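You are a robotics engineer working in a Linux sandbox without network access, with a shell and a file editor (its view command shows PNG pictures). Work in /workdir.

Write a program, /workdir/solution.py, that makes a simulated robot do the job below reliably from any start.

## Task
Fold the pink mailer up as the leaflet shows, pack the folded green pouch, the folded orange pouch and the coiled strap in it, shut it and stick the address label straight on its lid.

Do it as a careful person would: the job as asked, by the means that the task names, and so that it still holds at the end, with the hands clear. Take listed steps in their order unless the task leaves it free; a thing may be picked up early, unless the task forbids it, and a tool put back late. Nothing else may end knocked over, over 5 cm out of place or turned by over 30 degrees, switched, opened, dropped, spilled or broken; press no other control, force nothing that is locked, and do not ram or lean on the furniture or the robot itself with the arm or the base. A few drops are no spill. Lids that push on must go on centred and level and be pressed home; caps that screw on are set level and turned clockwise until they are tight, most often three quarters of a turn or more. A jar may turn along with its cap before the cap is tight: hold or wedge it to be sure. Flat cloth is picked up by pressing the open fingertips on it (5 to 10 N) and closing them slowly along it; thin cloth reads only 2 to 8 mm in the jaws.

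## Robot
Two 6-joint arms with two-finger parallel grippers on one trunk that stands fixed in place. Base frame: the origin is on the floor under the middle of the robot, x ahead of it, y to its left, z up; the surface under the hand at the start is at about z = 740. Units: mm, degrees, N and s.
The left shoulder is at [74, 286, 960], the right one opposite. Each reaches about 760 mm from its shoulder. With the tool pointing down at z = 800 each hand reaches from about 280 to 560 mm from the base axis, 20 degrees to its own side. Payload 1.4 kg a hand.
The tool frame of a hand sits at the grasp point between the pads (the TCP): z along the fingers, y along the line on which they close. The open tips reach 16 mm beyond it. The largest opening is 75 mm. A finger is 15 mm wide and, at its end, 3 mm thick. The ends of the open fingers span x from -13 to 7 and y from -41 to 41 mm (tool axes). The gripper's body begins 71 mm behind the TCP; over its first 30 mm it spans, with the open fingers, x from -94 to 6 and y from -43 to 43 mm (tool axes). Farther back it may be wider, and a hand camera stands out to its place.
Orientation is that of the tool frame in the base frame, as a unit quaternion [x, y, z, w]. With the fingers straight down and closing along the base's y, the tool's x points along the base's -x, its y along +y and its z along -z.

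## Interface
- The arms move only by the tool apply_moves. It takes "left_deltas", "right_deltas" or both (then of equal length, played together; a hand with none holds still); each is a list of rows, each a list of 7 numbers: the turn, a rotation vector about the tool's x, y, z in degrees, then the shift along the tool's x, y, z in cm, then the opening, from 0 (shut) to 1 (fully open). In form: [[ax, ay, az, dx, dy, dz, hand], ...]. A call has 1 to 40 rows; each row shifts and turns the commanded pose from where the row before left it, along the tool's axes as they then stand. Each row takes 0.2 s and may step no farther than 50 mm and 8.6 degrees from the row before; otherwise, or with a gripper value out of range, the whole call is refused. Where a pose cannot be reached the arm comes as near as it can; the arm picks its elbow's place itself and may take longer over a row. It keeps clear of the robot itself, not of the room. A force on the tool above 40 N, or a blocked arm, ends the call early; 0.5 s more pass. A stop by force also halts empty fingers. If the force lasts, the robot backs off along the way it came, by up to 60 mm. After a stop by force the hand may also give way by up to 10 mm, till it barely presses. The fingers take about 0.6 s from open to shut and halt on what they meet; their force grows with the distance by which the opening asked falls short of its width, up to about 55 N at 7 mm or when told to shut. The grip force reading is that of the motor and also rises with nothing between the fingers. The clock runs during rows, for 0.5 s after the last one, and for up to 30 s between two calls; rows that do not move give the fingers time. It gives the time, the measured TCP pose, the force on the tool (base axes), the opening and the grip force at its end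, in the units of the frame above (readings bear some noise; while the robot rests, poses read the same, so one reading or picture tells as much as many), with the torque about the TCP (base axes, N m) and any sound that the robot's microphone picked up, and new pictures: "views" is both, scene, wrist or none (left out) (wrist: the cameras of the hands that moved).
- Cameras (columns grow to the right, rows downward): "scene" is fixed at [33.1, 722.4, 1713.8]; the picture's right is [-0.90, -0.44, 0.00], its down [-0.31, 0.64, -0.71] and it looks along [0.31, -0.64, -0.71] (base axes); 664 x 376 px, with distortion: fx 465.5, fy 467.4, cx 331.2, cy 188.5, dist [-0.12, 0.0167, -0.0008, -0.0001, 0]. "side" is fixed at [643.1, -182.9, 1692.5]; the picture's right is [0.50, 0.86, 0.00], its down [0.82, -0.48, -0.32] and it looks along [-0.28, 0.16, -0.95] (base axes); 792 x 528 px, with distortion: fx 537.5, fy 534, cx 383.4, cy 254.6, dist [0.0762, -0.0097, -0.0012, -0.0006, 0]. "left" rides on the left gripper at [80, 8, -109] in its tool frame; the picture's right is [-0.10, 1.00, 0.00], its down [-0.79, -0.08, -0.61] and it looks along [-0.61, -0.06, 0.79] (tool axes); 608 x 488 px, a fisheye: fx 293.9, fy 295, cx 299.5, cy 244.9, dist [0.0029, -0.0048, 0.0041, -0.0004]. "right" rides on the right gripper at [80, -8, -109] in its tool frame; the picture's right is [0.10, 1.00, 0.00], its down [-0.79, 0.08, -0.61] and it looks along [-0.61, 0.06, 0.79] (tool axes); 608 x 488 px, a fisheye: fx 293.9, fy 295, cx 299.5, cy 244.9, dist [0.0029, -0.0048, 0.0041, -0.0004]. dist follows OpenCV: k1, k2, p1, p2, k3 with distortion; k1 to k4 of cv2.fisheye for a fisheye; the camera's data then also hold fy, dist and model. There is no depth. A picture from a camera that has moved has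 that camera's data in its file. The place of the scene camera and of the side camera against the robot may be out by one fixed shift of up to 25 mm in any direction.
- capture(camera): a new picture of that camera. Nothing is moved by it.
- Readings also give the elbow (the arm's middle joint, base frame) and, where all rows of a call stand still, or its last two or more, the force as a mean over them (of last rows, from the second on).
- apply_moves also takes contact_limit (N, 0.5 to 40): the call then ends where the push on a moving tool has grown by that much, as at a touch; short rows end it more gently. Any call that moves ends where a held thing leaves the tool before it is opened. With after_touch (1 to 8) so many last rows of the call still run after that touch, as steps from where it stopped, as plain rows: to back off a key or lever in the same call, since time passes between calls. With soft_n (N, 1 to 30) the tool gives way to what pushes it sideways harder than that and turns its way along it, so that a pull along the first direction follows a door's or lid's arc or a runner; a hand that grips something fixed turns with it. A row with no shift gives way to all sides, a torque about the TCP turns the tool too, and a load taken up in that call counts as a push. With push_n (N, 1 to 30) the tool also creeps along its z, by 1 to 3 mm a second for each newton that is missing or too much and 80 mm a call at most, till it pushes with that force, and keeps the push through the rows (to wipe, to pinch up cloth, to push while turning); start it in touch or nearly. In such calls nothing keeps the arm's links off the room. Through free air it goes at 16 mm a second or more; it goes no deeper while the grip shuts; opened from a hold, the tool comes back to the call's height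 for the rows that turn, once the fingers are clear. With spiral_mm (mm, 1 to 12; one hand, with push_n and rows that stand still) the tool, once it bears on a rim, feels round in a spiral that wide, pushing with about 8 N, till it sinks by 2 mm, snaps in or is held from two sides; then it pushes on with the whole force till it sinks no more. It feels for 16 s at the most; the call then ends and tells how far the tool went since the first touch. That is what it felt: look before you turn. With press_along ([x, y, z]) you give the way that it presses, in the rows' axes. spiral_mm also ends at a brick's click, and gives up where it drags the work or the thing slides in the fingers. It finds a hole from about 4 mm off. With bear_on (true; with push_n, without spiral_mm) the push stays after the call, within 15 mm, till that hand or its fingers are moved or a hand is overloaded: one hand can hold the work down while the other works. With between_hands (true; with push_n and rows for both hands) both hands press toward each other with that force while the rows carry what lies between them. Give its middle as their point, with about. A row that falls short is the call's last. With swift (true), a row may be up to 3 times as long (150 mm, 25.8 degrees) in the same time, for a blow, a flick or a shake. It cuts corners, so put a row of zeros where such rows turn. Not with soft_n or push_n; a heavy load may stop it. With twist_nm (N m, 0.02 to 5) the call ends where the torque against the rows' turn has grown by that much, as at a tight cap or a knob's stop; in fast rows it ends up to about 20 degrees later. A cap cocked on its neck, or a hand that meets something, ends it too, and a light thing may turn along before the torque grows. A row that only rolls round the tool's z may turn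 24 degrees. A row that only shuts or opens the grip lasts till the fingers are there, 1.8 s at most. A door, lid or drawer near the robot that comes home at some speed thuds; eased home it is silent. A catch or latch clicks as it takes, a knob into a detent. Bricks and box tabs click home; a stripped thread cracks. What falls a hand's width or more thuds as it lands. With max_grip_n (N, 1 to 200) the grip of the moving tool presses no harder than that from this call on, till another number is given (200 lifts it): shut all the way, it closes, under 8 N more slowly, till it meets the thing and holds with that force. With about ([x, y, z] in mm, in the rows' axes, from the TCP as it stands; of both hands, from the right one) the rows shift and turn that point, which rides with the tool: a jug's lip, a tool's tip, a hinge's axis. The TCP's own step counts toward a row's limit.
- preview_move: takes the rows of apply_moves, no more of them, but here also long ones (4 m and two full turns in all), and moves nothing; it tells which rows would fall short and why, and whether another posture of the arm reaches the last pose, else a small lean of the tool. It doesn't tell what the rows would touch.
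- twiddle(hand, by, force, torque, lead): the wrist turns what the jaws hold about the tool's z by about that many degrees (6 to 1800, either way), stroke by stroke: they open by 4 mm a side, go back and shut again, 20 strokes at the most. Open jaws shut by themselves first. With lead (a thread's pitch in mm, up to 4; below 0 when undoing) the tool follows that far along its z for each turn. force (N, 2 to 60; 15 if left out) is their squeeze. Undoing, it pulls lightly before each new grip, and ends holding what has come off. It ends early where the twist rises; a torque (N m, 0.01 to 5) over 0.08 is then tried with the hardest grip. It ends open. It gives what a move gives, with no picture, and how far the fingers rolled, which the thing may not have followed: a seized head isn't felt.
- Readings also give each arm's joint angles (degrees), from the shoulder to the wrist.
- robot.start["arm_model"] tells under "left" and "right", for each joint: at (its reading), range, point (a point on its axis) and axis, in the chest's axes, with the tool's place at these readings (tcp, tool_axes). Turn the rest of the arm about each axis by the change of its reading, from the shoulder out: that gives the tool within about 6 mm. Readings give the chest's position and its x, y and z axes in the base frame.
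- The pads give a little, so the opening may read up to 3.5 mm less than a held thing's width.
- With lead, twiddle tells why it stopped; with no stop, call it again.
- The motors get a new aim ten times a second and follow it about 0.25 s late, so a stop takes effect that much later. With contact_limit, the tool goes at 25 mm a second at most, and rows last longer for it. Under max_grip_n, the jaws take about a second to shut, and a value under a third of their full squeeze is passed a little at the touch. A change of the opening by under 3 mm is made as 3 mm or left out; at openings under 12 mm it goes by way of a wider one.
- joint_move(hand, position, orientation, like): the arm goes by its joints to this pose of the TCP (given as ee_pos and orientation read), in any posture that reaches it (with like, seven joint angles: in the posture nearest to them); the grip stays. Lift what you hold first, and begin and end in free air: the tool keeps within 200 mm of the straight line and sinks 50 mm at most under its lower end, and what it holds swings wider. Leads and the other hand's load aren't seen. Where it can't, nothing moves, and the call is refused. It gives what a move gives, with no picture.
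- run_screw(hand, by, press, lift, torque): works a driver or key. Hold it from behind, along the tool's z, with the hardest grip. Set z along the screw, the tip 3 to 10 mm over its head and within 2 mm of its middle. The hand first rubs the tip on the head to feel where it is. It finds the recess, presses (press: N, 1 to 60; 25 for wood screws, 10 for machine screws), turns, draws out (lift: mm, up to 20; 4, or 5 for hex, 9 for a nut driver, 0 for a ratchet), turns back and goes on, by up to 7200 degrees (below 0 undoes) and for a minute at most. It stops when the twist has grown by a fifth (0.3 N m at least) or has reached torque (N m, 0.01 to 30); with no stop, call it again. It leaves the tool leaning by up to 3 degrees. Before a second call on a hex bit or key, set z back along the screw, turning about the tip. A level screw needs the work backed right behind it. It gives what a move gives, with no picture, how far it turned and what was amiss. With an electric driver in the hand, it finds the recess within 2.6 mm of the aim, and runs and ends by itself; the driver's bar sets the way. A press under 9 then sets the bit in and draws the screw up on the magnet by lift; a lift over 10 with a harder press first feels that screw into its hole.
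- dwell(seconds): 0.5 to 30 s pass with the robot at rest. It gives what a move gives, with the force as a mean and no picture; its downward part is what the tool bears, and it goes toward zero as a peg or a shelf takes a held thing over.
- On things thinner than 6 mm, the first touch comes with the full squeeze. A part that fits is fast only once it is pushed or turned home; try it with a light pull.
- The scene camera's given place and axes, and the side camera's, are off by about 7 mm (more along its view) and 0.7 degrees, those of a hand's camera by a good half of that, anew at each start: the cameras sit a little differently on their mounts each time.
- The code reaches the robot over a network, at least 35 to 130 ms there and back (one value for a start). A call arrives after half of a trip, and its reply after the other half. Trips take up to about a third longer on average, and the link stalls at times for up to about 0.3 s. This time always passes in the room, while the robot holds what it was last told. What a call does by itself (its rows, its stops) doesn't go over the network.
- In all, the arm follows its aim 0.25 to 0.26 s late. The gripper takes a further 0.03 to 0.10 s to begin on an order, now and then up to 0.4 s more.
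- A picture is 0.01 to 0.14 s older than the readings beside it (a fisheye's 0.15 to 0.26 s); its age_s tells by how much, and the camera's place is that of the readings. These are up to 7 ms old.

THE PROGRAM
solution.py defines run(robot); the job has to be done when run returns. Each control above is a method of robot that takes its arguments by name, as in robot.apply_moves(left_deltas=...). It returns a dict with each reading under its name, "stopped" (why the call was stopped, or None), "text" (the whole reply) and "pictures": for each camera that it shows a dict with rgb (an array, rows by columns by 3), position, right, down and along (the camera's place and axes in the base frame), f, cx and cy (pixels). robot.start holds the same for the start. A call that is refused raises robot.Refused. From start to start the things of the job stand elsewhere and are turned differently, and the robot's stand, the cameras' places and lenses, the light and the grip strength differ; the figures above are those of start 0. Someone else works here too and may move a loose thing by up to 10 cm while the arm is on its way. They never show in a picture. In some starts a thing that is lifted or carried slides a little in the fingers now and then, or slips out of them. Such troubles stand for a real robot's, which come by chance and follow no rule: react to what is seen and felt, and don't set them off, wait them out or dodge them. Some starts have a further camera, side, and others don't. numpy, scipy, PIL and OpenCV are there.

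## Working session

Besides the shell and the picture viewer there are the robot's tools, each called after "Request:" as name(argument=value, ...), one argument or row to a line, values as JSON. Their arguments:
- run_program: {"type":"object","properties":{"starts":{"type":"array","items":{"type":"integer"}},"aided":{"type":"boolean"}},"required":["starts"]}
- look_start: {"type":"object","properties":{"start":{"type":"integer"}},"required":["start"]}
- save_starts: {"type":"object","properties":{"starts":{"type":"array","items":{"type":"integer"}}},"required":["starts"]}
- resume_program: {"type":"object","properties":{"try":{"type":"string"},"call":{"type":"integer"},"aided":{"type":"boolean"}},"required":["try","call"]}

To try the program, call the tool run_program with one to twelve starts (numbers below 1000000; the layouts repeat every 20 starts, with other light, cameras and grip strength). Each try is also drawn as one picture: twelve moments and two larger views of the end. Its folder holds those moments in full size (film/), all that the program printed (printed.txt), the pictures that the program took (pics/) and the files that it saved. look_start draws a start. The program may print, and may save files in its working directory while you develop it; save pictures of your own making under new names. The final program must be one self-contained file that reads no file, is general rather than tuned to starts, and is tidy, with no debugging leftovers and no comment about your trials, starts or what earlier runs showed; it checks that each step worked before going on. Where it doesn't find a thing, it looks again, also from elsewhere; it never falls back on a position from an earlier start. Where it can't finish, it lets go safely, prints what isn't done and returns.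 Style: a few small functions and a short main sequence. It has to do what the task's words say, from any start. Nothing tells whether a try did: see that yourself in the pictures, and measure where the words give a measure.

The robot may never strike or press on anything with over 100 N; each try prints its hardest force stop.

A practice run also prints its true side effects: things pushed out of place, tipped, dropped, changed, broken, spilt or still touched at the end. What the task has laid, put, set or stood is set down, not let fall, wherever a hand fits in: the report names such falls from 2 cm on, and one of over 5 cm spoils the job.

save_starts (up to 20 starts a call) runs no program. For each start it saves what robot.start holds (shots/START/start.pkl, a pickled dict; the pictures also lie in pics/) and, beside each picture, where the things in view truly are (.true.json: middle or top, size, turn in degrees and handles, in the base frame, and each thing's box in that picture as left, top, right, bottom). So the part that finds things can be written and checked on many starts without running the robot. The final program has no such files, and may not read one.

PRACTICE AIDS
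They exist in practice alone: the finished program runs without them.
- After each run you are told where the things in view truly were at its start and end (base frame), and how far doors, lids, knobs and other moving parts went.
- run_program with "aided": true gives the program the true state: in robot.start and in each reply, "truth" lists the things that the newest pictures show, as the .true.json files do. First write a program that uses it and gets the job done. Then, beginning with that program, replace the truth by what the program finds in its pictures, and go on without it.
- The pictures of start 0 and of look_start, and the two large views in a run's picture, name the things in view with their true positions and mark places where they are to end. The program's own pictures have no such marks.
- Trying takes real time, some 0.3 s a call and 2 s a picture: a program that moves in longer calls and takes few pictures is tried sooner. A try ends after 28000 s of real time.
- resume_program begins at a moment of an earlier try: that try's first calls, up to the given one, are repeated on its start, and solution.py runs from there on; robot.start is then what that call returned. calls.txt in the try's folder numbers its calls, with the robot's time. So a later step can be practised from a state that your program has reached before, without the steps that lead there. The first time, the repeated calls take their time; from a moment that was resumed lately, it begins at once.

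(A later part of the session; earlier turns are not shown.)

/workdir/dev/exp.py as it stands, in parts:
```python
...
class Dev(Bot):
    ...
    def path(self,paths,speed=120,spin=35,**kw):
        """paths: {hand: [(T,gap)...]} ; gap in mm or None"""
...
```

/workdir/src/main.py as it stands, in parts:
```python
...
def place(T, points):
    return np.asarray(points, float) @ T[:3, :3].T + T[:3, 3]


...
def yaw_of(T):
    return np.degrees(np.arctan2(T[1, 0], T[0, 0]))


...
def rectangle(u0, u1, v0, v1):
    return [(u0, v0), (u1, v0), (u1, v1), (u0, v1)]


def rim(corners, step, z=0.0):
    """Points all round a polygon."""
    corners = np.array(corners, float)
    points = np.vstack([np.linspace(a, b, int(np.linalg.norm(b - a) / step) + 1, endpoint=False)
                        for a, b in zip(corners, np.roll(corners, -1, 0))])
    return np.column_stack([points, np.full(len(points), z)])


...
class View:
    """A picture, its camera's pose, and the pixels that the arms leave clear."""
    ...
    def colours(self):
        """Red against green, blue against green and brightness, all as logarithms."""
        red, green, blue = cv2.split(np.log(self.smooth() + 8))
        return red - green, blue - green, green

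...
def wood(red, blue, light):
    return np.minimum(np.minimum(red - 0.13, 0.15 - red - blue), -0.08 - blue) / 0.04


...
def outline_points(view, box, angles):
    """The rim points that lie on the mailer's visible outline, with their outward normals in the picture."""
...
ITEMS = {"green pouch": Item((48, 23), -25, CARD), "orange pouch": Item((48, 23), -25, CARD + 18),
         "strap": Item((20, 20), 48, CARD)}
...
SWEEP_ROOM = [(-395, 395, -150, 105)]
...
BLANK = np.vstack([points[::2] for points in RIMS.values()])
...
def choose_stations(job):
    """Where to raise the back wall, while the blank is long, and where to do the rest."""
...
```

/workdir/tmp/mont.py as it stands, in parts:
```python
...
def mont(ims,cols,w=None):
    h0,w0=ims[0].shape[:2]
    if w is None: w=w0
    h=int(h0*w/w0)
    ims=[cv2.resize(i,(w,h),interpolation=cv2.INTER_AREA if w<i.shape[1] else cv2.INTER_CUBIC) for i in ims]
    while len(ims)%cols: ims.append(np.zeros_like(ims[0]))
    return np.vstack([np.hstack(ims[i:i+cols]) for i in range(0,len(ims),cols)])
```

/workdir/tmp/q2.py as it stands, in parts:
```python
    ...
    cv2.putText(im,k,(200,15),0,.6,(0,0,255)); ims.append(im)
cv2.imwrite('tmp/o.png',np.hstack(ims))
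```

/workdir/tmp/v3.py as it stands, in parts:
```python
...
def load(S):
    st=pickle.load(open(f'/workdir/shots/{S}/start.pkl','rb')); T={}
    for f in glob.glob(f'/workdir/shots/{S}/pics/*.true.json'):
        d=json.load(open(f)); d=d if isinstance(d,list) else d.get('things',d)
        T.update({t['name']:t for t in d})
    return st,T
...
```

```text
truly, at the end (base frame, mm): pink mailer middle [429.0, -98.0, 741.0], turned 22.0 degrees; folded green pouch middle [445.0, -383.0, 749.0], turned -138.0 degrees; pink mailer inside top [428.0, -94.0, 743.0], turned 22.0 degrees; folded orange pouch middle [319.0, -340.0, 749.0], turned 15.0 degrees; coiled strap middle [621.0, -200.0, 749.0], turned 158.0 degrees; address label middle [398.0, 289.0, 815.0], turned -101.0 degrees; pink mailer lid middle [365.0, 62.0, 741.0], turned to -0.0 degrees (shut 90.0, open 0.0); pink mailer tuck flap middle [335.0, 138.0, 741.0], turned to -0.0 degrees (shut 90.0, open 0.0); pink mailer left front ear middle [352.0, -221.0, 741.0], turned to -0.0 degrees (shut 90.0, open 0.0); pink mailer left lid wing middle [266.0, 23.0, 741.0], turned to 0.0 degrees (shut 90.0, open 0.0); pink mailer back wall middle [397.0, -17.0, 741.0], turned to -0.0 degrees (shut 90.0, open 0.0); pink mailer right lid wing middle [465.0, 103.0, 741.0], turned to 0.0 degrees (shut 90.0, open 0.0); pink mailer front wall middle [462.0, -178.0, 741.0], turned to 0.0 degrees (shut 90.0, open 0.0); pink mailer left outer wall middle [312.0, -145.0, 741.0], turned to -0.0 degrees (shut 90.0, open 0.0); pink mailer left back ear middle [289.0, -62.0, 741.0], turned to 0.0 degrees (shut 90.0, open 0.0); pink mailer left wall top middle [281.0, -157.0, 741.0], turned to 0.0 degrees (shut 90.0, open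 0.0)
truly, parts that move: pink mailer left lid wing turns from 90 (shut) to 0 (open) degrees: 0 at the start, 0 to 0 on the way, 0 at the end; pink mailer left front ear turns from 90 (shut) to 0 (open) degrees: -0 at the start, -0 to -0 on the way, -0 at the end; pink mailer lid turns from 90 (shut) to 0 (open) degrees: -0 at the start, -0 to -0 on the way, -0 at the end; pink mailer left back ear turns from 90 (shut) to 0 (open) degrees: 0 at the start, 0 to 0 on the way, 0 at the end; pink mailer tuck flap turns from 90 (shut) to 0 (open) degrees: -0 at the start, -0 to -0 on the way, -0 at the end; pink mailer front wall turns from 90 (shut) to 0 (open) degrees: 0 at the start, 0 to 0 on the way, 0 at the end; pink mailer left outer wall turns from 90 (shut) to 0 (open) degrees: -0 at the start, -0 to -0 on the way, -0 at the end; pink mailer back wall turns from 90 (shut) to 0 (open) degrees: -0 at the start, -0 to -0 on the way, -0 at the end
Stopped: dev stop. Not done: make room, fold walls, fold sides, pack, close mailer, label mailer.

start 6: the program ran to its end; ended at 88 s after 70 calls; force stops 0; side effects: none; picture: runs/069_start6/film.png
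truly, at the start (base frame, mm): pink mailer middle [347.0, 92.0, 741.0], turned -85.0 degrees; folded green pouch middle [486.0, -96.0, 749.0], turned -116.0 degrees; pink mailer inside top [351.0, 92.0, 743.0], turned -85.0 degrees; folded orange pouch middle [464.0, -235.0, 749.0], turned 79.0 degrees; coiled strap middle [638.0, -176.0, 749.0], turned 63.0 degrees; address label middle [532.0, 389.0, 815.0], turned -86.0 degrees; pink mailer left outer wall middle [336.0, 218.0, 741.0], turned to -0.0 degrees (shut 90.0, open 0.0); pink mailer left wall top middle [333.0, 251.0, 741.0], turned to 0.0 degrees (shut 90.0, open 0.0); pink mailer left inner wall middle [331.0, 285.0, 741.0], turned to 0.0 degrees (shut 90.0, open 0.0); pink mailer left front ear middle [252.0, 202.0, 741.0], turned to -0.0 degrees (shut 90.0, open 0.0); pink mailer left back ear middle [422.0, 216.0, 741.0], turned to 0.0 degrees (shut 90.0, open 0.0); pink mailer front wall middle [260.0, 84.0, 741.0], turned to -0.0 degrees (shut 90.0, open 0.0); pink mailer back wall middle [434.0, 99.0, 741.0], turned to -0.0 degrees (shut 90.0, open 0.0); pink mailer left lid wing middle [510.0, 213.0, 741.0], turned to 0.0 degrees (shut 90.0, open 0.0); pink mailer lid middle [519.0, 106.0, 741.0], turned to -0.0 degrees (shut 90.0, open 0.0); pink mailer right outer wall middle [357.0, -34.0, 741.0], turned to -0.0 degrees (shut 90.0, open 0.0)
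truly, at the end (base frame, mm): pink mailer middle [347.0, 92.0, 741.0], turned -85.0 degrees; folded green pouch middle [486.0, -96.0, 749.0], turned -116.0 degrees; pink mailer inside top [351.0, 92.0, 743.0], turned -85.0 degrees; folded orange pouch middle [464.0, -235.0, 749.0], turned 79.0 degrees; coiled strap middle [638.0, -176.0, 749.0], turned 63.0 degrees; address label middle [532.0, 389.0, 815.0], turned -86.0 degrees; pink mailer left inner wall middle [331.0, 285.0, 741.0], turned to 0.0 degrees (shut 90.0, open 0.0); pink mailer left wall top middle [333.0, 251.0, 741.0], turned to 0.0 degrees (shut 90.0, open 0.0); pink mailer right inner wall middle [363.0, -101.0, 741.0], turned to 0.0 degrees (shut 90.0, open 0.0); pink mailer right wall top middle [360.0, -68.0, 741.0], turned to 0.0 degrees (shut 90.0, open 0.0); pink mailer left outer wall middle [336.0, 218.0, 741.0], turned to -0.0 degrees (shut 90.0, open 0.0); pink mailer right front ear middle [271.0, -32.0, 741.0], turned to -0.0 degrees (shut 90.0, open 0.0); pink mailer right outer wall middle [357.0, -34.0, 741.0], turned to -0.0 degrees (shut 90.0, open 0.0); pink mailer left front ear middle [252.0, 202.0, 741.0], turned to -0.0 degrees (shut 90.0, open 0.0); pink mailer left back ear middle [422.0, 216.0, 741.0], turned to 0.0 degrees (shut 90.0, open 0.0); pink mailer right back ear middle [442.0, -18.0, 741.0], turned to 0.0 degrees (shut 90.0, open 0.0)
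truly, parts that move: pink mailer left outer wall turns from 90 (shut) to 0 (open) degrees: -0 at the start, -0 to -0 on the way, -0 at the end; pink mailer left wall top turns from 90 (shut) to 0 (open) degrees: 0 at the start, 0 to 0 on the way, 0 at the end; pink mailer left inner wall turns from 90 (shut) to 0 (open) degrees: 0 at the start, 0 to 0 on the way, 0 at the end; pink mailer left front ear turns from 90 (shut) to 0 (open) degrees: -0 at the start, -0 to -0 on the way, -0 at the end; pink mailer left back ear turns from 90 (shut) to 0 (open) degrees: 0 at the start, 0 to 0 on the way, 0 at the end; pink mailer front wall turns from 90 (shut) to 0 (open) degrees: -0 at the start, -0 to -0 on the way, -0 at the end; pink mailer back wall turns from 90 (shut) to 0 (open) degrees: -0 at the start, -0 to -0 on the way, -0 at the end; pink mailer left lid wing turns from 90 (shut) to 0 (open) degrees: 0 at the start, 0 to 0 on the way, 0 at the end
Stopped: dev stop. Not done: make room, fold walls, fold sides, pack, close mailer, label mailer.

start 7: the program ran to its end; ended at 82 s after 70 calls; force stops 0; side effects: none; picture: runs/069_start7/film.png
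truly, at the start (base frame, mm): pink mailer middle [373.0, 73.0, 741.0], turned -71.0 degrees; folded green pouch middle [603.0, -192.0, 749.0], turned 157.0 degrees; pink mailer inside top [377.0, 74.0, 743.0], turned -71.0 degrees; folded orange pouch middle [429.0, -267.0, 749.0], turned 166.0 degrees; coiled strap middle [681.0, -70.0, 749.0], turned 79.0 degrees; address label middle [565.0, 396.0, 815.0], turned -108.0 degrees; pink mailer left front ear middle [254.0, 157.0, 741.0], turned to -0.0 degrees (shut 90.0, open 0.0); pink mailer left outer wall middle [333.0, 193.0, 741.0], turned to -0.0 degrees (shut 90.0, open 0.0); pink mailer front wall middle [291.0, 45.0, 741.0], turned to 0.0 degrees (shut 90.0, open 0.0); pink mailer left wall top middle [322.0, 225.0, 741.0], turned to 0.0 degrees (shut 90.0, open 0.0); pink mailer left back ear middle [417.0, 211.0, 741.0], turned to 0.0 degrees (shut 90.0, open 0.0); pink mailer back wall middle [456.0, 101.0, 741.0], turned to -0.0 degrees (shut 90.0, open 0.0); pink mailer left inner wall middle [311.0, 256.0, 741.0], turned to 0.0 degrees (shut 90.0, open 0.0); pink mailer right front ear middle [329.0, -66.0, 741.0], turned to -0.0 degrees (shut 90.0, open 0.0); pink mailer right outer wall middle [414.0, -47.0, 741.0], turned to -0.0 degrees (shut 90.0, open 0.0); pink mailer left lid wing middle [503.0, 229.0, 741.0], turned to 0.0 degrees (shut 90.0, open 0.0)
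truly, at the end (base frame, mm): pink mailer middle [373.0, 73.0, 741.0], turned -71.0 degrees; folded green pouch middle [603.0, -192.0, 749.0], turned 157.0 degrees; pink mailer inside top [377.0, 74.0, 743.0], turned -71.0 degrees; folded orange pouch middle [429.0, -267.0, 749.0], turned 166.0 degrees; coiled strap middle [681.0, -70.0, 749.0], turned 79.0 degrees; address label middle [565.0, 396.0, 815.0], turned -108.0 degrees; pink mailer left inner wall middle [311.0, 256.0, 741.0], turned to 0.0 degrees (shut 90.0, open 0.0); pink mailer left wall top middle [322.0, 225.0, 741.0], turned to 0.0 degrees (shut 90.0, open 0.0); pink mailer right front ear middle [329.0, -66.0, 741.0], turned to -0.0 degrees (shut 90.0, open 0.0); pink mailer left outer wall middle [333.0, 193.0, 741.0], turned to -0.0 degrees (shut 90.0, open 0.0); pink mailer left back ear middle [417.0, 211.0, 741.0], turned to 0.0 degrees (shut 90.0, open 0.0); pink mailer right wall top middle [424.0, -79.0, 741.0], turned to 0.0 degrees (shut 90.0, open 0.0); pink mailer left front ear middle [254.0, 157.0, 741.0], turned to -0.0 degrees (shut 90.0, open 0.0); pink mailer right outer wall middle [414.0, -47.0, 741.0], turned to -0.0 degrees (shut 90.0, open 0.0); pink mailer right inner wall middle [435.0, -111.0, 741.0], turned to 0.0 degrees (shut 90.0, open 0.0); pink mailer front wall middle [291.0, 45.0, 741.0], turned to 0.0 degrees (shut 90.0, open 0.0)
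truly, parts that move: pink mailer left front ear turns from 90 (shut) to 0 (open) degrees: -0 at the start, -0 to -0 on the way, -0 at the end; pink mailer left outer wall turns from 90 (shut) to 0 (open) degrees: -0 at the start, -0 to -0 on the way, -0 at the end; pink mailer front wall turns from 90 (shut) to 0 (open) degrees: 0 at the start, 0 to 0 on the way, 0 at the end; pink mailer left wall top turns from 90 (shut) to 0 (open) degrees: 0 at the start, 0 to 0 on the way, 0 at the end; pink mailer left back ear turns from 90 (shut) to 0 (open) degrees: 0 at the start, 0 to 0 on the way, 0 at the end; pink mailer back wall turns from 90 (shut) to 0 (open) degrees: -0 at the start, -0 to -0 on the way, -0 at the end; pink mailer left inner wall turns from 90 (shut) to 0 (open) degrees: 0 at the start, 0 to 0 on the way, 0 at the end; pink mailer right front ear turns from 90 (shut) to 0 (open) degrees: -0 at the start, -0 to -0 on the way, -0 at the end
Stopped: dev stop. Not done: make room, fold walls, fold sides, pack, close mailer, label mailer.

start 8: the program ran to its end; ended at 86 s after 70 calls; force stops 0; side effects: none; picture: runs/069_start8/film.png
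truly, at the start (base frame, mm): pink mailer middle [270.0, 82.0, 741.0], turned -106.0 degrees; folded green pouch middle [364.0, -282.0, 749.0], turned 103.0 degrees; pink mailer inside top [274.0, 81.0, 743.0], turned -106.0 degrees; folded orange pouch middle [226.0, -296.0, 749.0], turned 157.0 degrees; coiled strap middle [231.0, -198.0, 749.0], turned -46.0 degrees; address label middle [428.0, 273.0, 815.0], turned -83.0 degrees; pink mailer back wall middle [354.0, 59.0, 741.0], turned to -0.0 degrees (shut 90.0, open 0.0); pink mailer left back ear middle [385.0, 172.0, 741.0], turned to 0.0 degrees (shut 90.0, open 0.0); pink mailer left outer wall middle [305.0, 204.0, 741.0], turned to -0.0 degrees (shut 90.0, open 0.0); pink mailer front wall middle [187.0, 106.0, 741.0], turned to 0.0 degrees (shut 90.0, open 0.0); pink mailer lid middle [436.0, 36.0, 741.0], turned to -0.0 degrees (shut 90.0, open 0.0); pink mailer left wall top middle [314.0, 237.0, 741.0], turned to 0.0 degrees (shut 90.0, open 0.0); pink mailer right back ear middle [321.0, -54.0, 741.0], turned to 0.0 degrees (shut 90.0, open 0.0); pink mailer left lid wing middle [466.0, 138.0, 741.0], turned to 0.0 degrees (shut 90.0, open 0.0); pink mailer left front ear middle [220.0, 219.0, 741.0], turned to -0.0 degrees (shut 90.0, open 0.0); pink mailer right outer wall middle [236.0, -39.0, 741.0], turned to -0.0 degrees (shut 90.0, open 0.0)
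truly, at the end (base frame, mm): pink mailer middle [270.0, 82.0, 741.0], turned -106.0 degrees; folded green pouch middle [364.0, -282.0, 749.0], turned 103.0 degrees; pink mailer inside top [274.0, 81.0, 743.0], turned -106.0 degrees; folded orange pouch middle [226.0, -296.0, 749.0], turned 157.0 degrees; coiled strap middle [231.0, -198.0, 749.0], turned -46.0 degrees; address label middle [428.0, 273.0, 815.0], turned -83.0 degrees; pink mailer left inner wall middle [323.0, 269.0, 741.0], turned to 0.0 degrees (shut 90.0, open 0.0); pink mailer left wall top middle [314.0, 237.0, 741.0], turned to 0.0 degrees (shut 90.0, open 0.0); pink mailer right wall top middle [227.0, -72.0, 741.0], turned to 0.0 degrees (shut 90.0, open 0.0); pink mailer right inner wall middle [218.0, -104.0, 741.0], turned to 0.0 degrees (shut 90.0, open 0.0); pink mailer left front ear middle [220.0, 219.0, 741.0], turned to -0.0 degrees (shut 90.0, open 0.0); pink mailer right back ear middle [321.0, -54.0, 741.0], turned to 0.0 degrees (shut 90.0, open 0.0); pink mailer left outer wall middle [305.0, 204.0, 741.0], turned to -0.0 degrees (shut 90.0, open 0.0); pink mailer right outer wall middle [236.0, -39.0, 741.0], turned to -0.0 degrees (shut 90.0, open 0.0); pink mailer right lid wing middle [408.0, -68.0, 741.0], turned to 0.0 degrees (shut 90.0, open 0.0); pink mailer left back ear middle [385.0, 172.0, 741.0], turned to 0.0 degrees (shut 90.0, open 0.0)
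truly, parts that move: pink mailer back wall turns from 90 (shut) to 0 (open) degrees: -0 at the start, -0 to -0 on the way, -0 at the end; pink mailer left back ear turns from 90 (shut) to 0 (open) degrees: 0 at the start, 0 to 0 on the way, 0 at the end; pink mailer left outer wall turns from 90 (shut) to 0 (open) degrees: -0 at the start, -0 to -0 on the way, -0 at the end; pink mailer front wall turns from 90 (shut) to 0 (open) degrees: 0 at the start, 0 to 0 on the way, 0 at the end; pink mailer lid turns from 90 (shut) to 0 (open) degrees: -0 at the start, -0 to -0 on the way, -0 at the end; pink mailer left wall top turns from 90 (shut) to 0 (open) degrees: 0 at the start, 0 to 0 on the way, 0 at the end; pink mailer right back ear turns from 90 (shut) to 0 (open) degrees: 0 at the start, 0 to 0 on the way, 0 at the end; pink mailer left lid wing turns from 90 (shut) to 0 (open) degrees: 0 at the start, 0 to 0 on the way, 0 at the end
Stopped: dev stop. Not done: make room, fold walls, fold sides, pack, close mailer, label mailer.

start 9: the program ran to its end; ended at 84 s after 70 calls; force stops 0; side effects: none; picture: runs/069_start9/film.png
truly, at the start (base frame, mm): pink mailer middle [310.0, 214.0, 741.0], turned -94.0 degrees; folded green pouch middle [414.0, -67.0, 749.0], turned -103.0 degrees; pink mailer inside top [314.0, 214.0, 743.0], turned -94.0 degrees; folded orange pouch middle [514.0, -87.0, 749.0], turned 99.0 degrees; coiled strap middle [216.0, -46.0, 749.0], turned -65.0 degrees; address label middle [409.0, 485.0, 815.0], turned -86.0 degrees; pink mailer right inner wall middle [296.0, 21.0, 741.0], turned to 0.0 degrees (shut 90.0, open 0.0); pink mailer front wall middle [224.0, 220.0, 741.0], turned to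 0.0 degrees (shut 90.0, open 0.0); pink mailer left outer wall middle [320.0, 340.0, 741.0], turned to -0.0 degrees (shut 90.0, open 0.0); pink mailer right wall top middle [298.0, 54.0, 741.0], turned to 0.0 degrees (shut 90.0, open 0.0); pink mailer back wall middle [397.0, 207.0, 741.0], turned to -0.0 degrees (shut 90.0, open 0.0); pink mailer left front ear middle [234.0, 337.0, 741.0], turned to -0.0 degrees (shut 90.0, open 0.0); pink mailer left back ear middle [404.0, 325.0, 741.0], turned to 0.0 degrees (shut 90.0, open 0.0); pink mailer left wall top middle [322.0, 374.0, 741.0], turned to 0.0 degrees (shut 90.0, open 0.0); pink mailer right outer wall middle [301.0, 88.0, 741.0], turned to -0.0 degrees (shut 90.0, open 0.0); pink mailer right front ear middle [216.0, 103.0, 741.0], turned to -0.0 degrees (shut 90.0, open 0.0)
truly, at the end (base frame, mm): pink mailer middle [310.0, 214.0, 741.0], turned -94.0 degrees; folded green pouch middle [414.0, -67.0, 749.0], turned -103.0 degrees; pink mailer inside top [314.0, 214.0, 743.0], turned -94.0 degrees; folded orange pouch middle [514.0, -87.0, 749.0], turned 99.0 degrees; coiled strap middle [216.0, -46.0, 749.0], turned -65.0 degrees; address label middle [409.0, 485.0, 815.0], turned -86.0 degrees; pink mailer left inner wall middle [325.0, 407.0, 741.0], turned to 0.0 degrees (shut 90.0, open 0.0); pink mailer left wall top middle [322.0, 374.0, 741.0], turned to 0.0 degrees (shut 90.0, open 0.0); pink mailer right inner wall middle [296.0, 21.0, 741.0], turned to 0.0 degrees (shut 90.0, open 0.0); pink mailer right wall top middle [298.0, 54.0, 741.0], turned to 0.0 degrees (shut 90.0, open 0.0); pink mailer left outer wall middle [320.0, 340.0, 741.0], turned to -0.0 degrees (shut 90.0, open 0.0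); pink mailer right outer wall middle [301.0, 88.0, 741.0], turned to -0.0 degrees (shut 90.0, open 0.0); pink mailer left front ear middle [234.0, 337.0, 741.0], turned to -0.0 degrees (shut 90.0, open 0.0); pink mailer right back ear middle [387.0, 91.0, 741.0], turned to 0.0 degrees (shut 90.0, open 0.0); pink mailer right front ear middle [216.0, 103.0, 741.0], turned to -0.0 degrees (shut 90.0, open 0.0); pink mailer left back ear middle [404.0, 325.0, 741.0], turned to 0.0 degrees (shut 90.0, open 0.0)
truly, parts that move: pink mailer right inner wall turns from 90 (shut) to 0 (open) degrees: 0 at the start, 0 to 0 on the way, 0 at the end; pink mailer front wall turns from 90 (shut) to 0 (open) degrees: 0 at the start, 0 to 0 on the way, 0 at the end; pink mailer left outer wall turns from 90 (shut) to 0 (open) degrees: -0 at the start, -0 to -0 on the way, -0 at the end; pink mailer right wall top turns from 90 (shut) to 0 (open) degrees: 0 at the start, 0 to 0 on the way, 0 at the end; pink mailer back wall turns from 90 (shut) to 0 (open) degrees: -0 at the start, -0 to -0 on the way, -0 at the end; pink mailer left front ear turns from 90 (shut) to 0 (open) degrees: -0 at the start, -0 to -0 on the way, -0 at the end; pink mailer left back ear turns from 90 (shut) to 0 (open) degrees: 0 at the start, 0 to 0 on the way, 0 at the end; pink mailer left wall top turns from 90 (shut) to 0 (open) degrees: 0 at the start, 0 to 0 on the way, 0 at the end
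Stopped: dev stop. Not done: make room, fold walls, fold sides, pack, close mailer, label mailer.
```

```bash
cd /workdir; for s in 0 1 2 3 4 5 6 7 8 9; do echo "== $s"; cat runs/069_start$s/log.txt | cut -c1-220; done
```

```text
== 0
  4     4 find mailer 0.78 (324,16,-102) err(2,2,-1)
  4     4 CALIBRATE
 40    45  solve [0.5 1.4 0.9 1.5 0.9 0.3 0.4 0.8 0.9 0.6 0.4] (314,15,-102) err(4,-8,-1) [ 3.7 -0.2  1.2] [ 1.7 -1.6 -3.7]
 60    67 find green pouch 0.79 (522,-340,120) err(-2,-16,-179)
 60    67 find orange pouch 0.67 (282,-348,180) err(12,2,-0)
 60    67 find strap 0.80 (510,-236,0) err(-6,10,-83)
 60    67 find label 0.73 (494,212,-84) err(2,-9,2)
 70    81 END cpu 4 (314,15,-102) err(4,-8,-1)
== 1
  4     2 find mailer 0.70 (388,24,-78) err(6,-3,1)
  4     2 CALIBRATE
 40    45  solve [0.7 1.3 1.5 0.5 0.8 0.3 1.1 0.7 0.6 0.3 0.8] (389,20,-81) err(10,-3,-2) [-5.4  2.1  2.6] [-3.2  0.4  0.2]
 60    68 find green pouch 0.72 (570,-388,102) err(14,-24,177)
 60    68 find orange pouch 0.52 (430,-408,96) err(-12,18,1)
 60    68 find strap 0.76 (578,-156,0) err(17,-4,96)
 60    68 find label 0.65 (622,208,-72) err(23,-1,2)
 70    81 END cpu 4 (389,20,-81) err(10,-3,-2)
== 2
  4     4 find mailer 0.76 (388,72,-90) err(-10,3,-3)
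  4     4 CALIBRATE
 40    49  solve [0.6 0.9 0.7 0.9 1.  0.5 0.4 0.5 1.  0.7 0.5] (383,54,-88) err(8,-4,-1) [-0.2 -1.2  2. ] [-7.2 -0.6  6.8]
 60    72 find green pouch 0.77 (382,-272,96) err(9,-12,178)
 60    72 find orange pouch 0.71 (270,-388,-126) err(13,-6,-1)
 60    72 find strap 0.74 (506,-136,0) err(6,14,-172)
 60    72 find label 0.69 (566,308,-84) err(11,2,1)
 70    85 END cpu 4 (383,54,-88) err(8,-4,-1)
== 3
  4     4 find mailer 0.79 (324,192,-96) err(-1,-7,2)
  4     4 CALIBRATE
 40    48  solve [0.3 0.3 0.5 0.8 0.5 0.4 0.9 0.6 1.  0.9 0.5] (325,188,-99) err(3,-5,-1) [ 1.3  2.2 -5.3] [-2.6  1.4  0.7]
 60    70 find green pouch 0.71 (590,-24,30) err(-9,-0,-3)
 60    70 find orange pouch 0.71 (406,-260,78) err(-5,7,5)
 60    70 find strap 0.79 (282,-172,0) err(3,-6,82)
 60    70 find label 0.68 (630,456,-54) err(1,-8,2)
 70    85 END cpu 4 (325,188,-99) err(3,-5,-1)
== 4
  4     4 find mailer 0.71 (444,64,-78) err(-1,-3,-2)
  4     4 CALIBRATE
 40    48  solve [0.3 0.7 0.9 0.5 0.4 0.7 0.4 0.6 0.4 0.6 0.2] (450,56,-77) err(8,1,-1) [1.9 4.1 0.6] [ 6.3  3.2 -1.4]
 60    71 find green pouch 0.64 (686,-76,12) err(-5,-15,-6)
 60    71 find orange pouch 0.60 (626,-340,24) err(-13,-8,1)
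 60    71 find strap 0.79 (362,-272,0) err(7,-2,122)
 60    71 find label 0.57 (590,388,-120) err(4,13,-5)
 70    85 END cpu 4 (450,56,-77) err(8,1,-1)
== 5
  4     4 find mailer 0.63 (420,-88,24) err(-5,13,2)
  4     4 CALIBRATE
 40    46  solve [0.8 1.7 0.8 0.8 0.7 0.8 0.9 0.7 2.8 1.1 0.8] (417,-116,19) err(-17,-12,-3) [3.1 2.6 1.4] [-6.1 -0.1  6.9]
 60    67 find green pouch 0.80 (422,-404,42) err(31,0,180)
 60    67 find orange pouch 0.61 (298,-356,6) err(-24,-10,-9)
 60    67 find strap 0.71 (602,-232,0) err(6,37,-158)
 60    67 find label 0.80 (406,268,-102) err(19,12,-1)
 71    85 END cpu 4 (417,-116,19) err(-17,-12,-3)
== 6
  4     3 find mailer 0.88 (340,80,-84) err(11,-8,1)
  4     3 CALIBRATE
 40    48  solve [0.5 0.5 0.7 0.8 0.9 0.3 0.4 0.9 0.8 0.3 0.6] (347,90,-86) err(2,-0,-1) [ 8.   1.7 -5.5] [ 0.5  0.4 -5.4]
 60    73 find green pouch 0.76 (486,-100,60) err(4,2,176)
 60    73 find orange pouch 0.63 (462,-236,78) err(-1,2,-1)
 60    73 find strap 0.71 (634,-184,0) err(-9,-0,-63)
 60    73 find label 0.75 (534,384,-84) err(5,2,2)
 70    88 END cpu 4 (347,90,-86) err(2,-0,-1)
== 7
  4     3 find mailer 0.74 (364,80,-72) err(-10,-6,-1)
  4     3 CALIBRATE
 40    46  solve [0.8 0.6 1.2 0.5 0.6 0.6 0.5 0.8 0.4 0.7 0.5] (365,87,-69) err(-16,-3,2) [ 0.9 -1.4  0.4] [-0.6 -2.  -1.6]
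 60    68 find green pouch 0.68 (602,-172,150) err(9,-18,-7)
 60    68 find orange pouch 0.67 (430,-252,168) err(3,-15,2)
 60    68 find strap 0.61 (670,-52,0) err(16,14,-79)
 60    68 find label 0.75 (542,416,-108) err(-12,-28,-0)
 70    82 END cpu 4 (365,87,-69) err(-16,-3,2)
== 8
  4     4 find mailer 0.69 (268,80,-108) err(2,-1,-2)
  4     4 CALIBRATE
 40    48  solve [0.6 1.4 0.9 0.6 0.5 0.4 0.5 0.6 1.2 0.8 0.8] (270,77,-107) err(5,1,-1) [4.2 1.1 2.2] [ 3.7  3.4 -5.3]
 60    71 find green pouch 0.76 (354,-288,102) err(-4,11,-1)
 60    71 find orange pouch 0.69 (218,-304,156) err(4,10,-1)
 60    71 find strap 0.73 (222,-204,0) err(-2,-11,46)
 60    71 find label 0.77 (430,264,-84) err(9,1,-1)
 70    86 END cpu 4 (270,77,-107) err(5,1,-1)
== 9
  4     4 find mailer 0.73 (308,216,-96) err(-2,-2,-2)
  4     4 CALIBRATE
 40    47  solve [0.5 0.8 0.8 0.7 0.7 0.5 0.5 0.2 0.7 0.8 0.4] (304,206,-96) err(9,-6,-2) [ 5.1 -1.   0.8] [-3.6 -0.1  1.8]
 60    70 find green pouch 0.78 (402,-80,78) err(15,-9,-179)
 60    70 find orange pouch 0.65 (498,-104,96) err(-14,18,-3)
 60    70 find strap 0.61 (206,-60,0) err(8,-15,65)
 60    70 find label 0.78 (406,476,-90) err(9,-4,-4)
 70    84 END cpu 4 (304,206,-96) err(9,-6,-2)
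```

```bash
cd /workdir; cat > tmp/env.py <<'EOF'
import sys,os,pickle,glob,json,types,time
sys.path.insert(0,'/workdir/tmp'); from mont import mont
os.chdir('/workdir'); os.system('cd src; cat a_base.py b_vision.py c_job.py d_place.py e_fold.py f_close.py > main.py')
exec(compile(open('src/main.py').read(),'main','exec'))
np.set_printoptions(precision=1,suppress=True,linewidth=200)
_m=sys.modules['sol']=types.ModuleType('sol'); _m.__dict__.update(globals())
def xyy(T): return f"({T[0,3]:.0f},{T[1,3]:.0f},{yaw_of(T):.0f})"
def state(run,S,call=None):
    f=sorted(glob.glob(f'runs/{run:03d}_start{S}/state*.pkl'))[-1] if call is None else f'runs/{run:03d}_start{S}/state{call:03d}.pkl'
    return pickle.load(open(f,'rb'))
def loadview(f):
    d=pickle.load(open(f[:-4]+'.pkl','rb')); p=dict(d['picture'],rgb=cv2.imread(f[:-4]+'.jpg')[...,::-1].copy()); v=View(p,d['camera'])
    v.clear=np.unpackbits(d['clear'])[:v.clear.size].reshape(v.clear.shape); return v,d
def overlay(v,box,ang,cam=None):
    im=v.picture['rgb'][...,::-1].copy(); im[v.clear==0]=im[v.clear==0]//4*3; c0=v.camera
    if cam is not None: v.camera=cam
    ch,px,n,b=outline_points(v,box,ang); v.camera=c0
    for p in px+n*b[:,None]: cv2.circle(im,tuple(np.int32(p*16)),20,(0,255,0),-1,cv2.LINE_AA,4)
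    return im
EOF
cat > tmp/maps.py <<'EOF'
exec(open('/workdir/tmp/env.py').read())
ims=[]
for a in sys.argv[1:]:
    run,S=map(int,a.split(':')); job=state(run,S,int(sorted(glob.glob(f'runs/{run:03d}_start{S}/state*.pkl'))[2][-7:-4]))[0]; t=job.table
    im=np.zeros((250,380,3),np.uint8); px=lambda P:np.int32(np.c_[(600-np.atleast_2d(P)[:,1])/3.5,(950-np.atleast_2d(P)[:,0])/3.5])
    def dots(P,c,r=0):
        for p in px(P): cv2.rectangle(im,tuple(p),tuple(p+1),c,-1) if not r else cv2.circle(im,tuple(p),r,c,-1)
    dots(t.cells[t.bare.ravel()],(40,70,110)); dots(t.obstacles,(255,255,255)); dots(t.spots[::2],(50,100,140))
    choose_stations(job)
    for T,c in((job.box,(255,100,255)),(job.stations[0],(0,255,255))): dots(place(T,BLANK)[::2],c)
    for r in SWEEP_ROOM: cv2.polylines(im,[px(place(job.stations[1],rim(rectangle(*r),50)))],True,(255,200,0))
    for n,c in zip(ITEMS,((0,255,0),(0,140,255),(255,80,0))):
        a_,b_=ITEMS[n].half_size; cv2.fillPoly(im,[px(place(job.things[n],rim(rectangle(-a_,a_,-b_,b_),50)))],c)
    cv2.putText(im,f'{S} '+' '.join(map(xyy,job.stations)),(2,245),0,.45,(255,255,255)); ims.append(im)
cv2.imwrite('tmp/o.png',mont(ims,4))
EOF
python3 tmp/maps.py 69:0 69:1 69:2 69:3 69:4 69:5 69:6 69:7 69:8 69:9
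```

```text
(no output)
```

View /workdir/tmp/o.png

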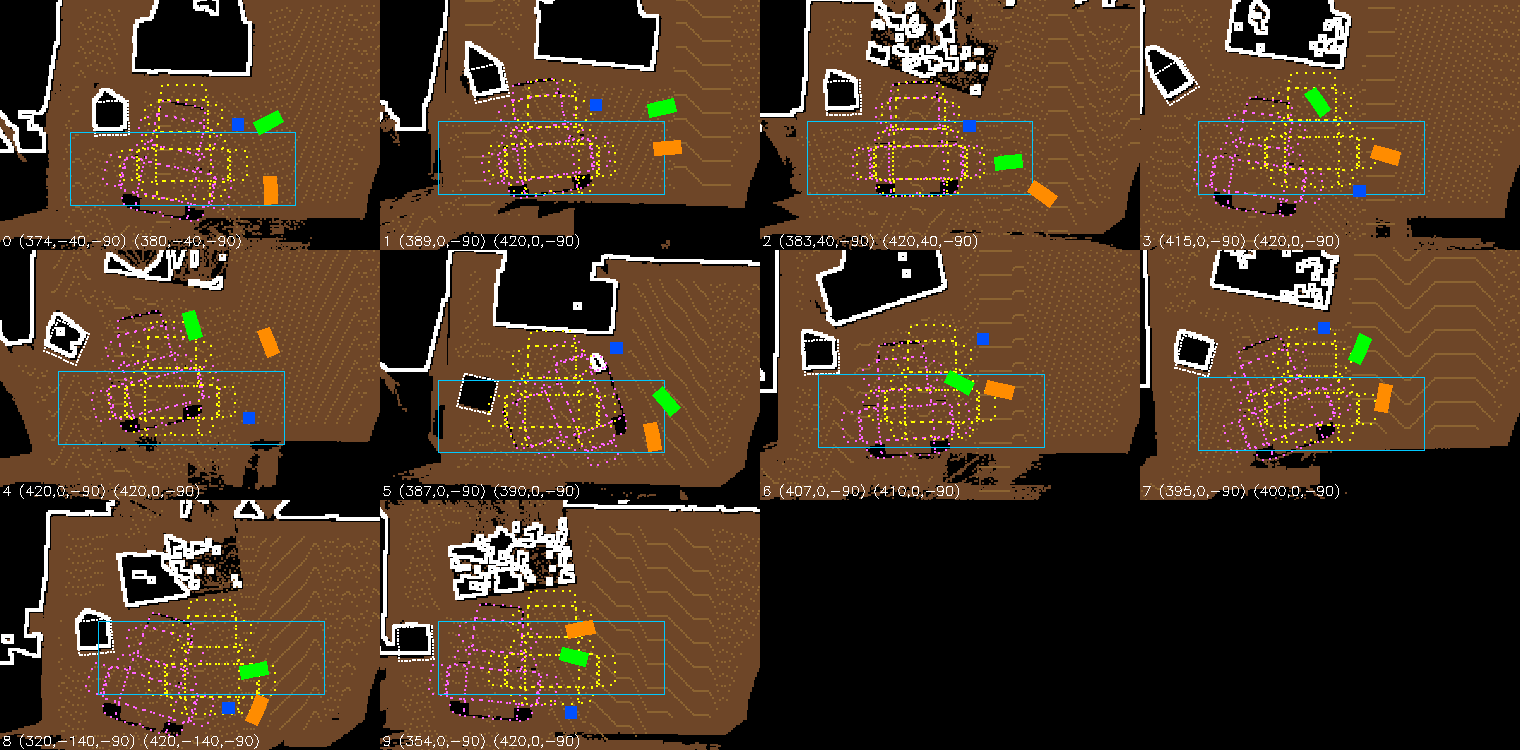

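```bash
cd /workdir; cat > tmp/q4.py <<'EOF'
exec(open('/workdir/tmp/env.py').read())
ims=[]
for S in (2,4,8,9,0):
    fs=sorted(glob.glob(f'runs/069_start{S}/v*.jpg'))
    for f in (fs[11],fs[15]):
        v,d=loadview(f); r,b,l=v.colours(); g=lambda x:np.uint8(np.dstack([np.clip(x,0,1)*255]*3))
        ims+=[v.picture['rgb'][...,::-1].copy(),g((r-b)/1.2)]
        w=(wood(r,b,l)>0.5)&(v.clear>0); print(S,f[-13:],'r-b',np.percentile((r-b)[w],[2,10,50,90]).round(2).tolist(),'light',np.percentile(l[w],[2,10,50,90,98]).round(2).tolist())
cv2.imwrite('tmp/o.png',mont(ims,4,330))
EOF
python3 tmp/q4.py
```

```text
2 043_right.jpg r-b [0.28, 0.34, 0.61, 0.76] light [3.68, 3.93, 4.24, 4.58, 4.88]
2 v056_left.jpg r-b [0.3, 0.35, 0.59, 0.69] light [3.57, 3.95, 4.36, 4.59, 4.9]
4 043_right.jpg r-b [0.32, 0.39, 0.65, 0.78] light [3.68, 4.0, 4.3, 4.66, 4.91]
4 v056_left.jpg r-b [0.36, 0.42, 0.71, 0.85] light [3.63, 3.76, 4.3, 4.68, 5.0]
8 043_right.jpg r-b [0.3, 0.34, 0.59, 0.77] light [3.54, 3.66, 4.3, 4.93, 5.2]
8 v056_left.jpg r-b [0.28, 0.41, 0.55, 0.67] light [3.86, 3.99, 4.41, 4.6, 4.86]
9 043_right.jpg r-b [0.28, 0.37, 0.7, 0.82] light [3.4, 3.8, 4.18, 4.33, 4.8]
9 v056_left.jpg r-b [0.31, 0.39, 0.57, 0.68] light [3.7, 4.07, 4.34, 4.66, 4.86]
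0 043_right.jpg r-b [0.32, 0.42, 0.59, 0.67] light [3.5, 3.99, 4.2, 4.34, 4.6]
0 v056_left.jpg r-b [0.36, 0.42, 0.51, 0.6] light [3.85, 4.02, 4.17, 4.3, 4.45]
```

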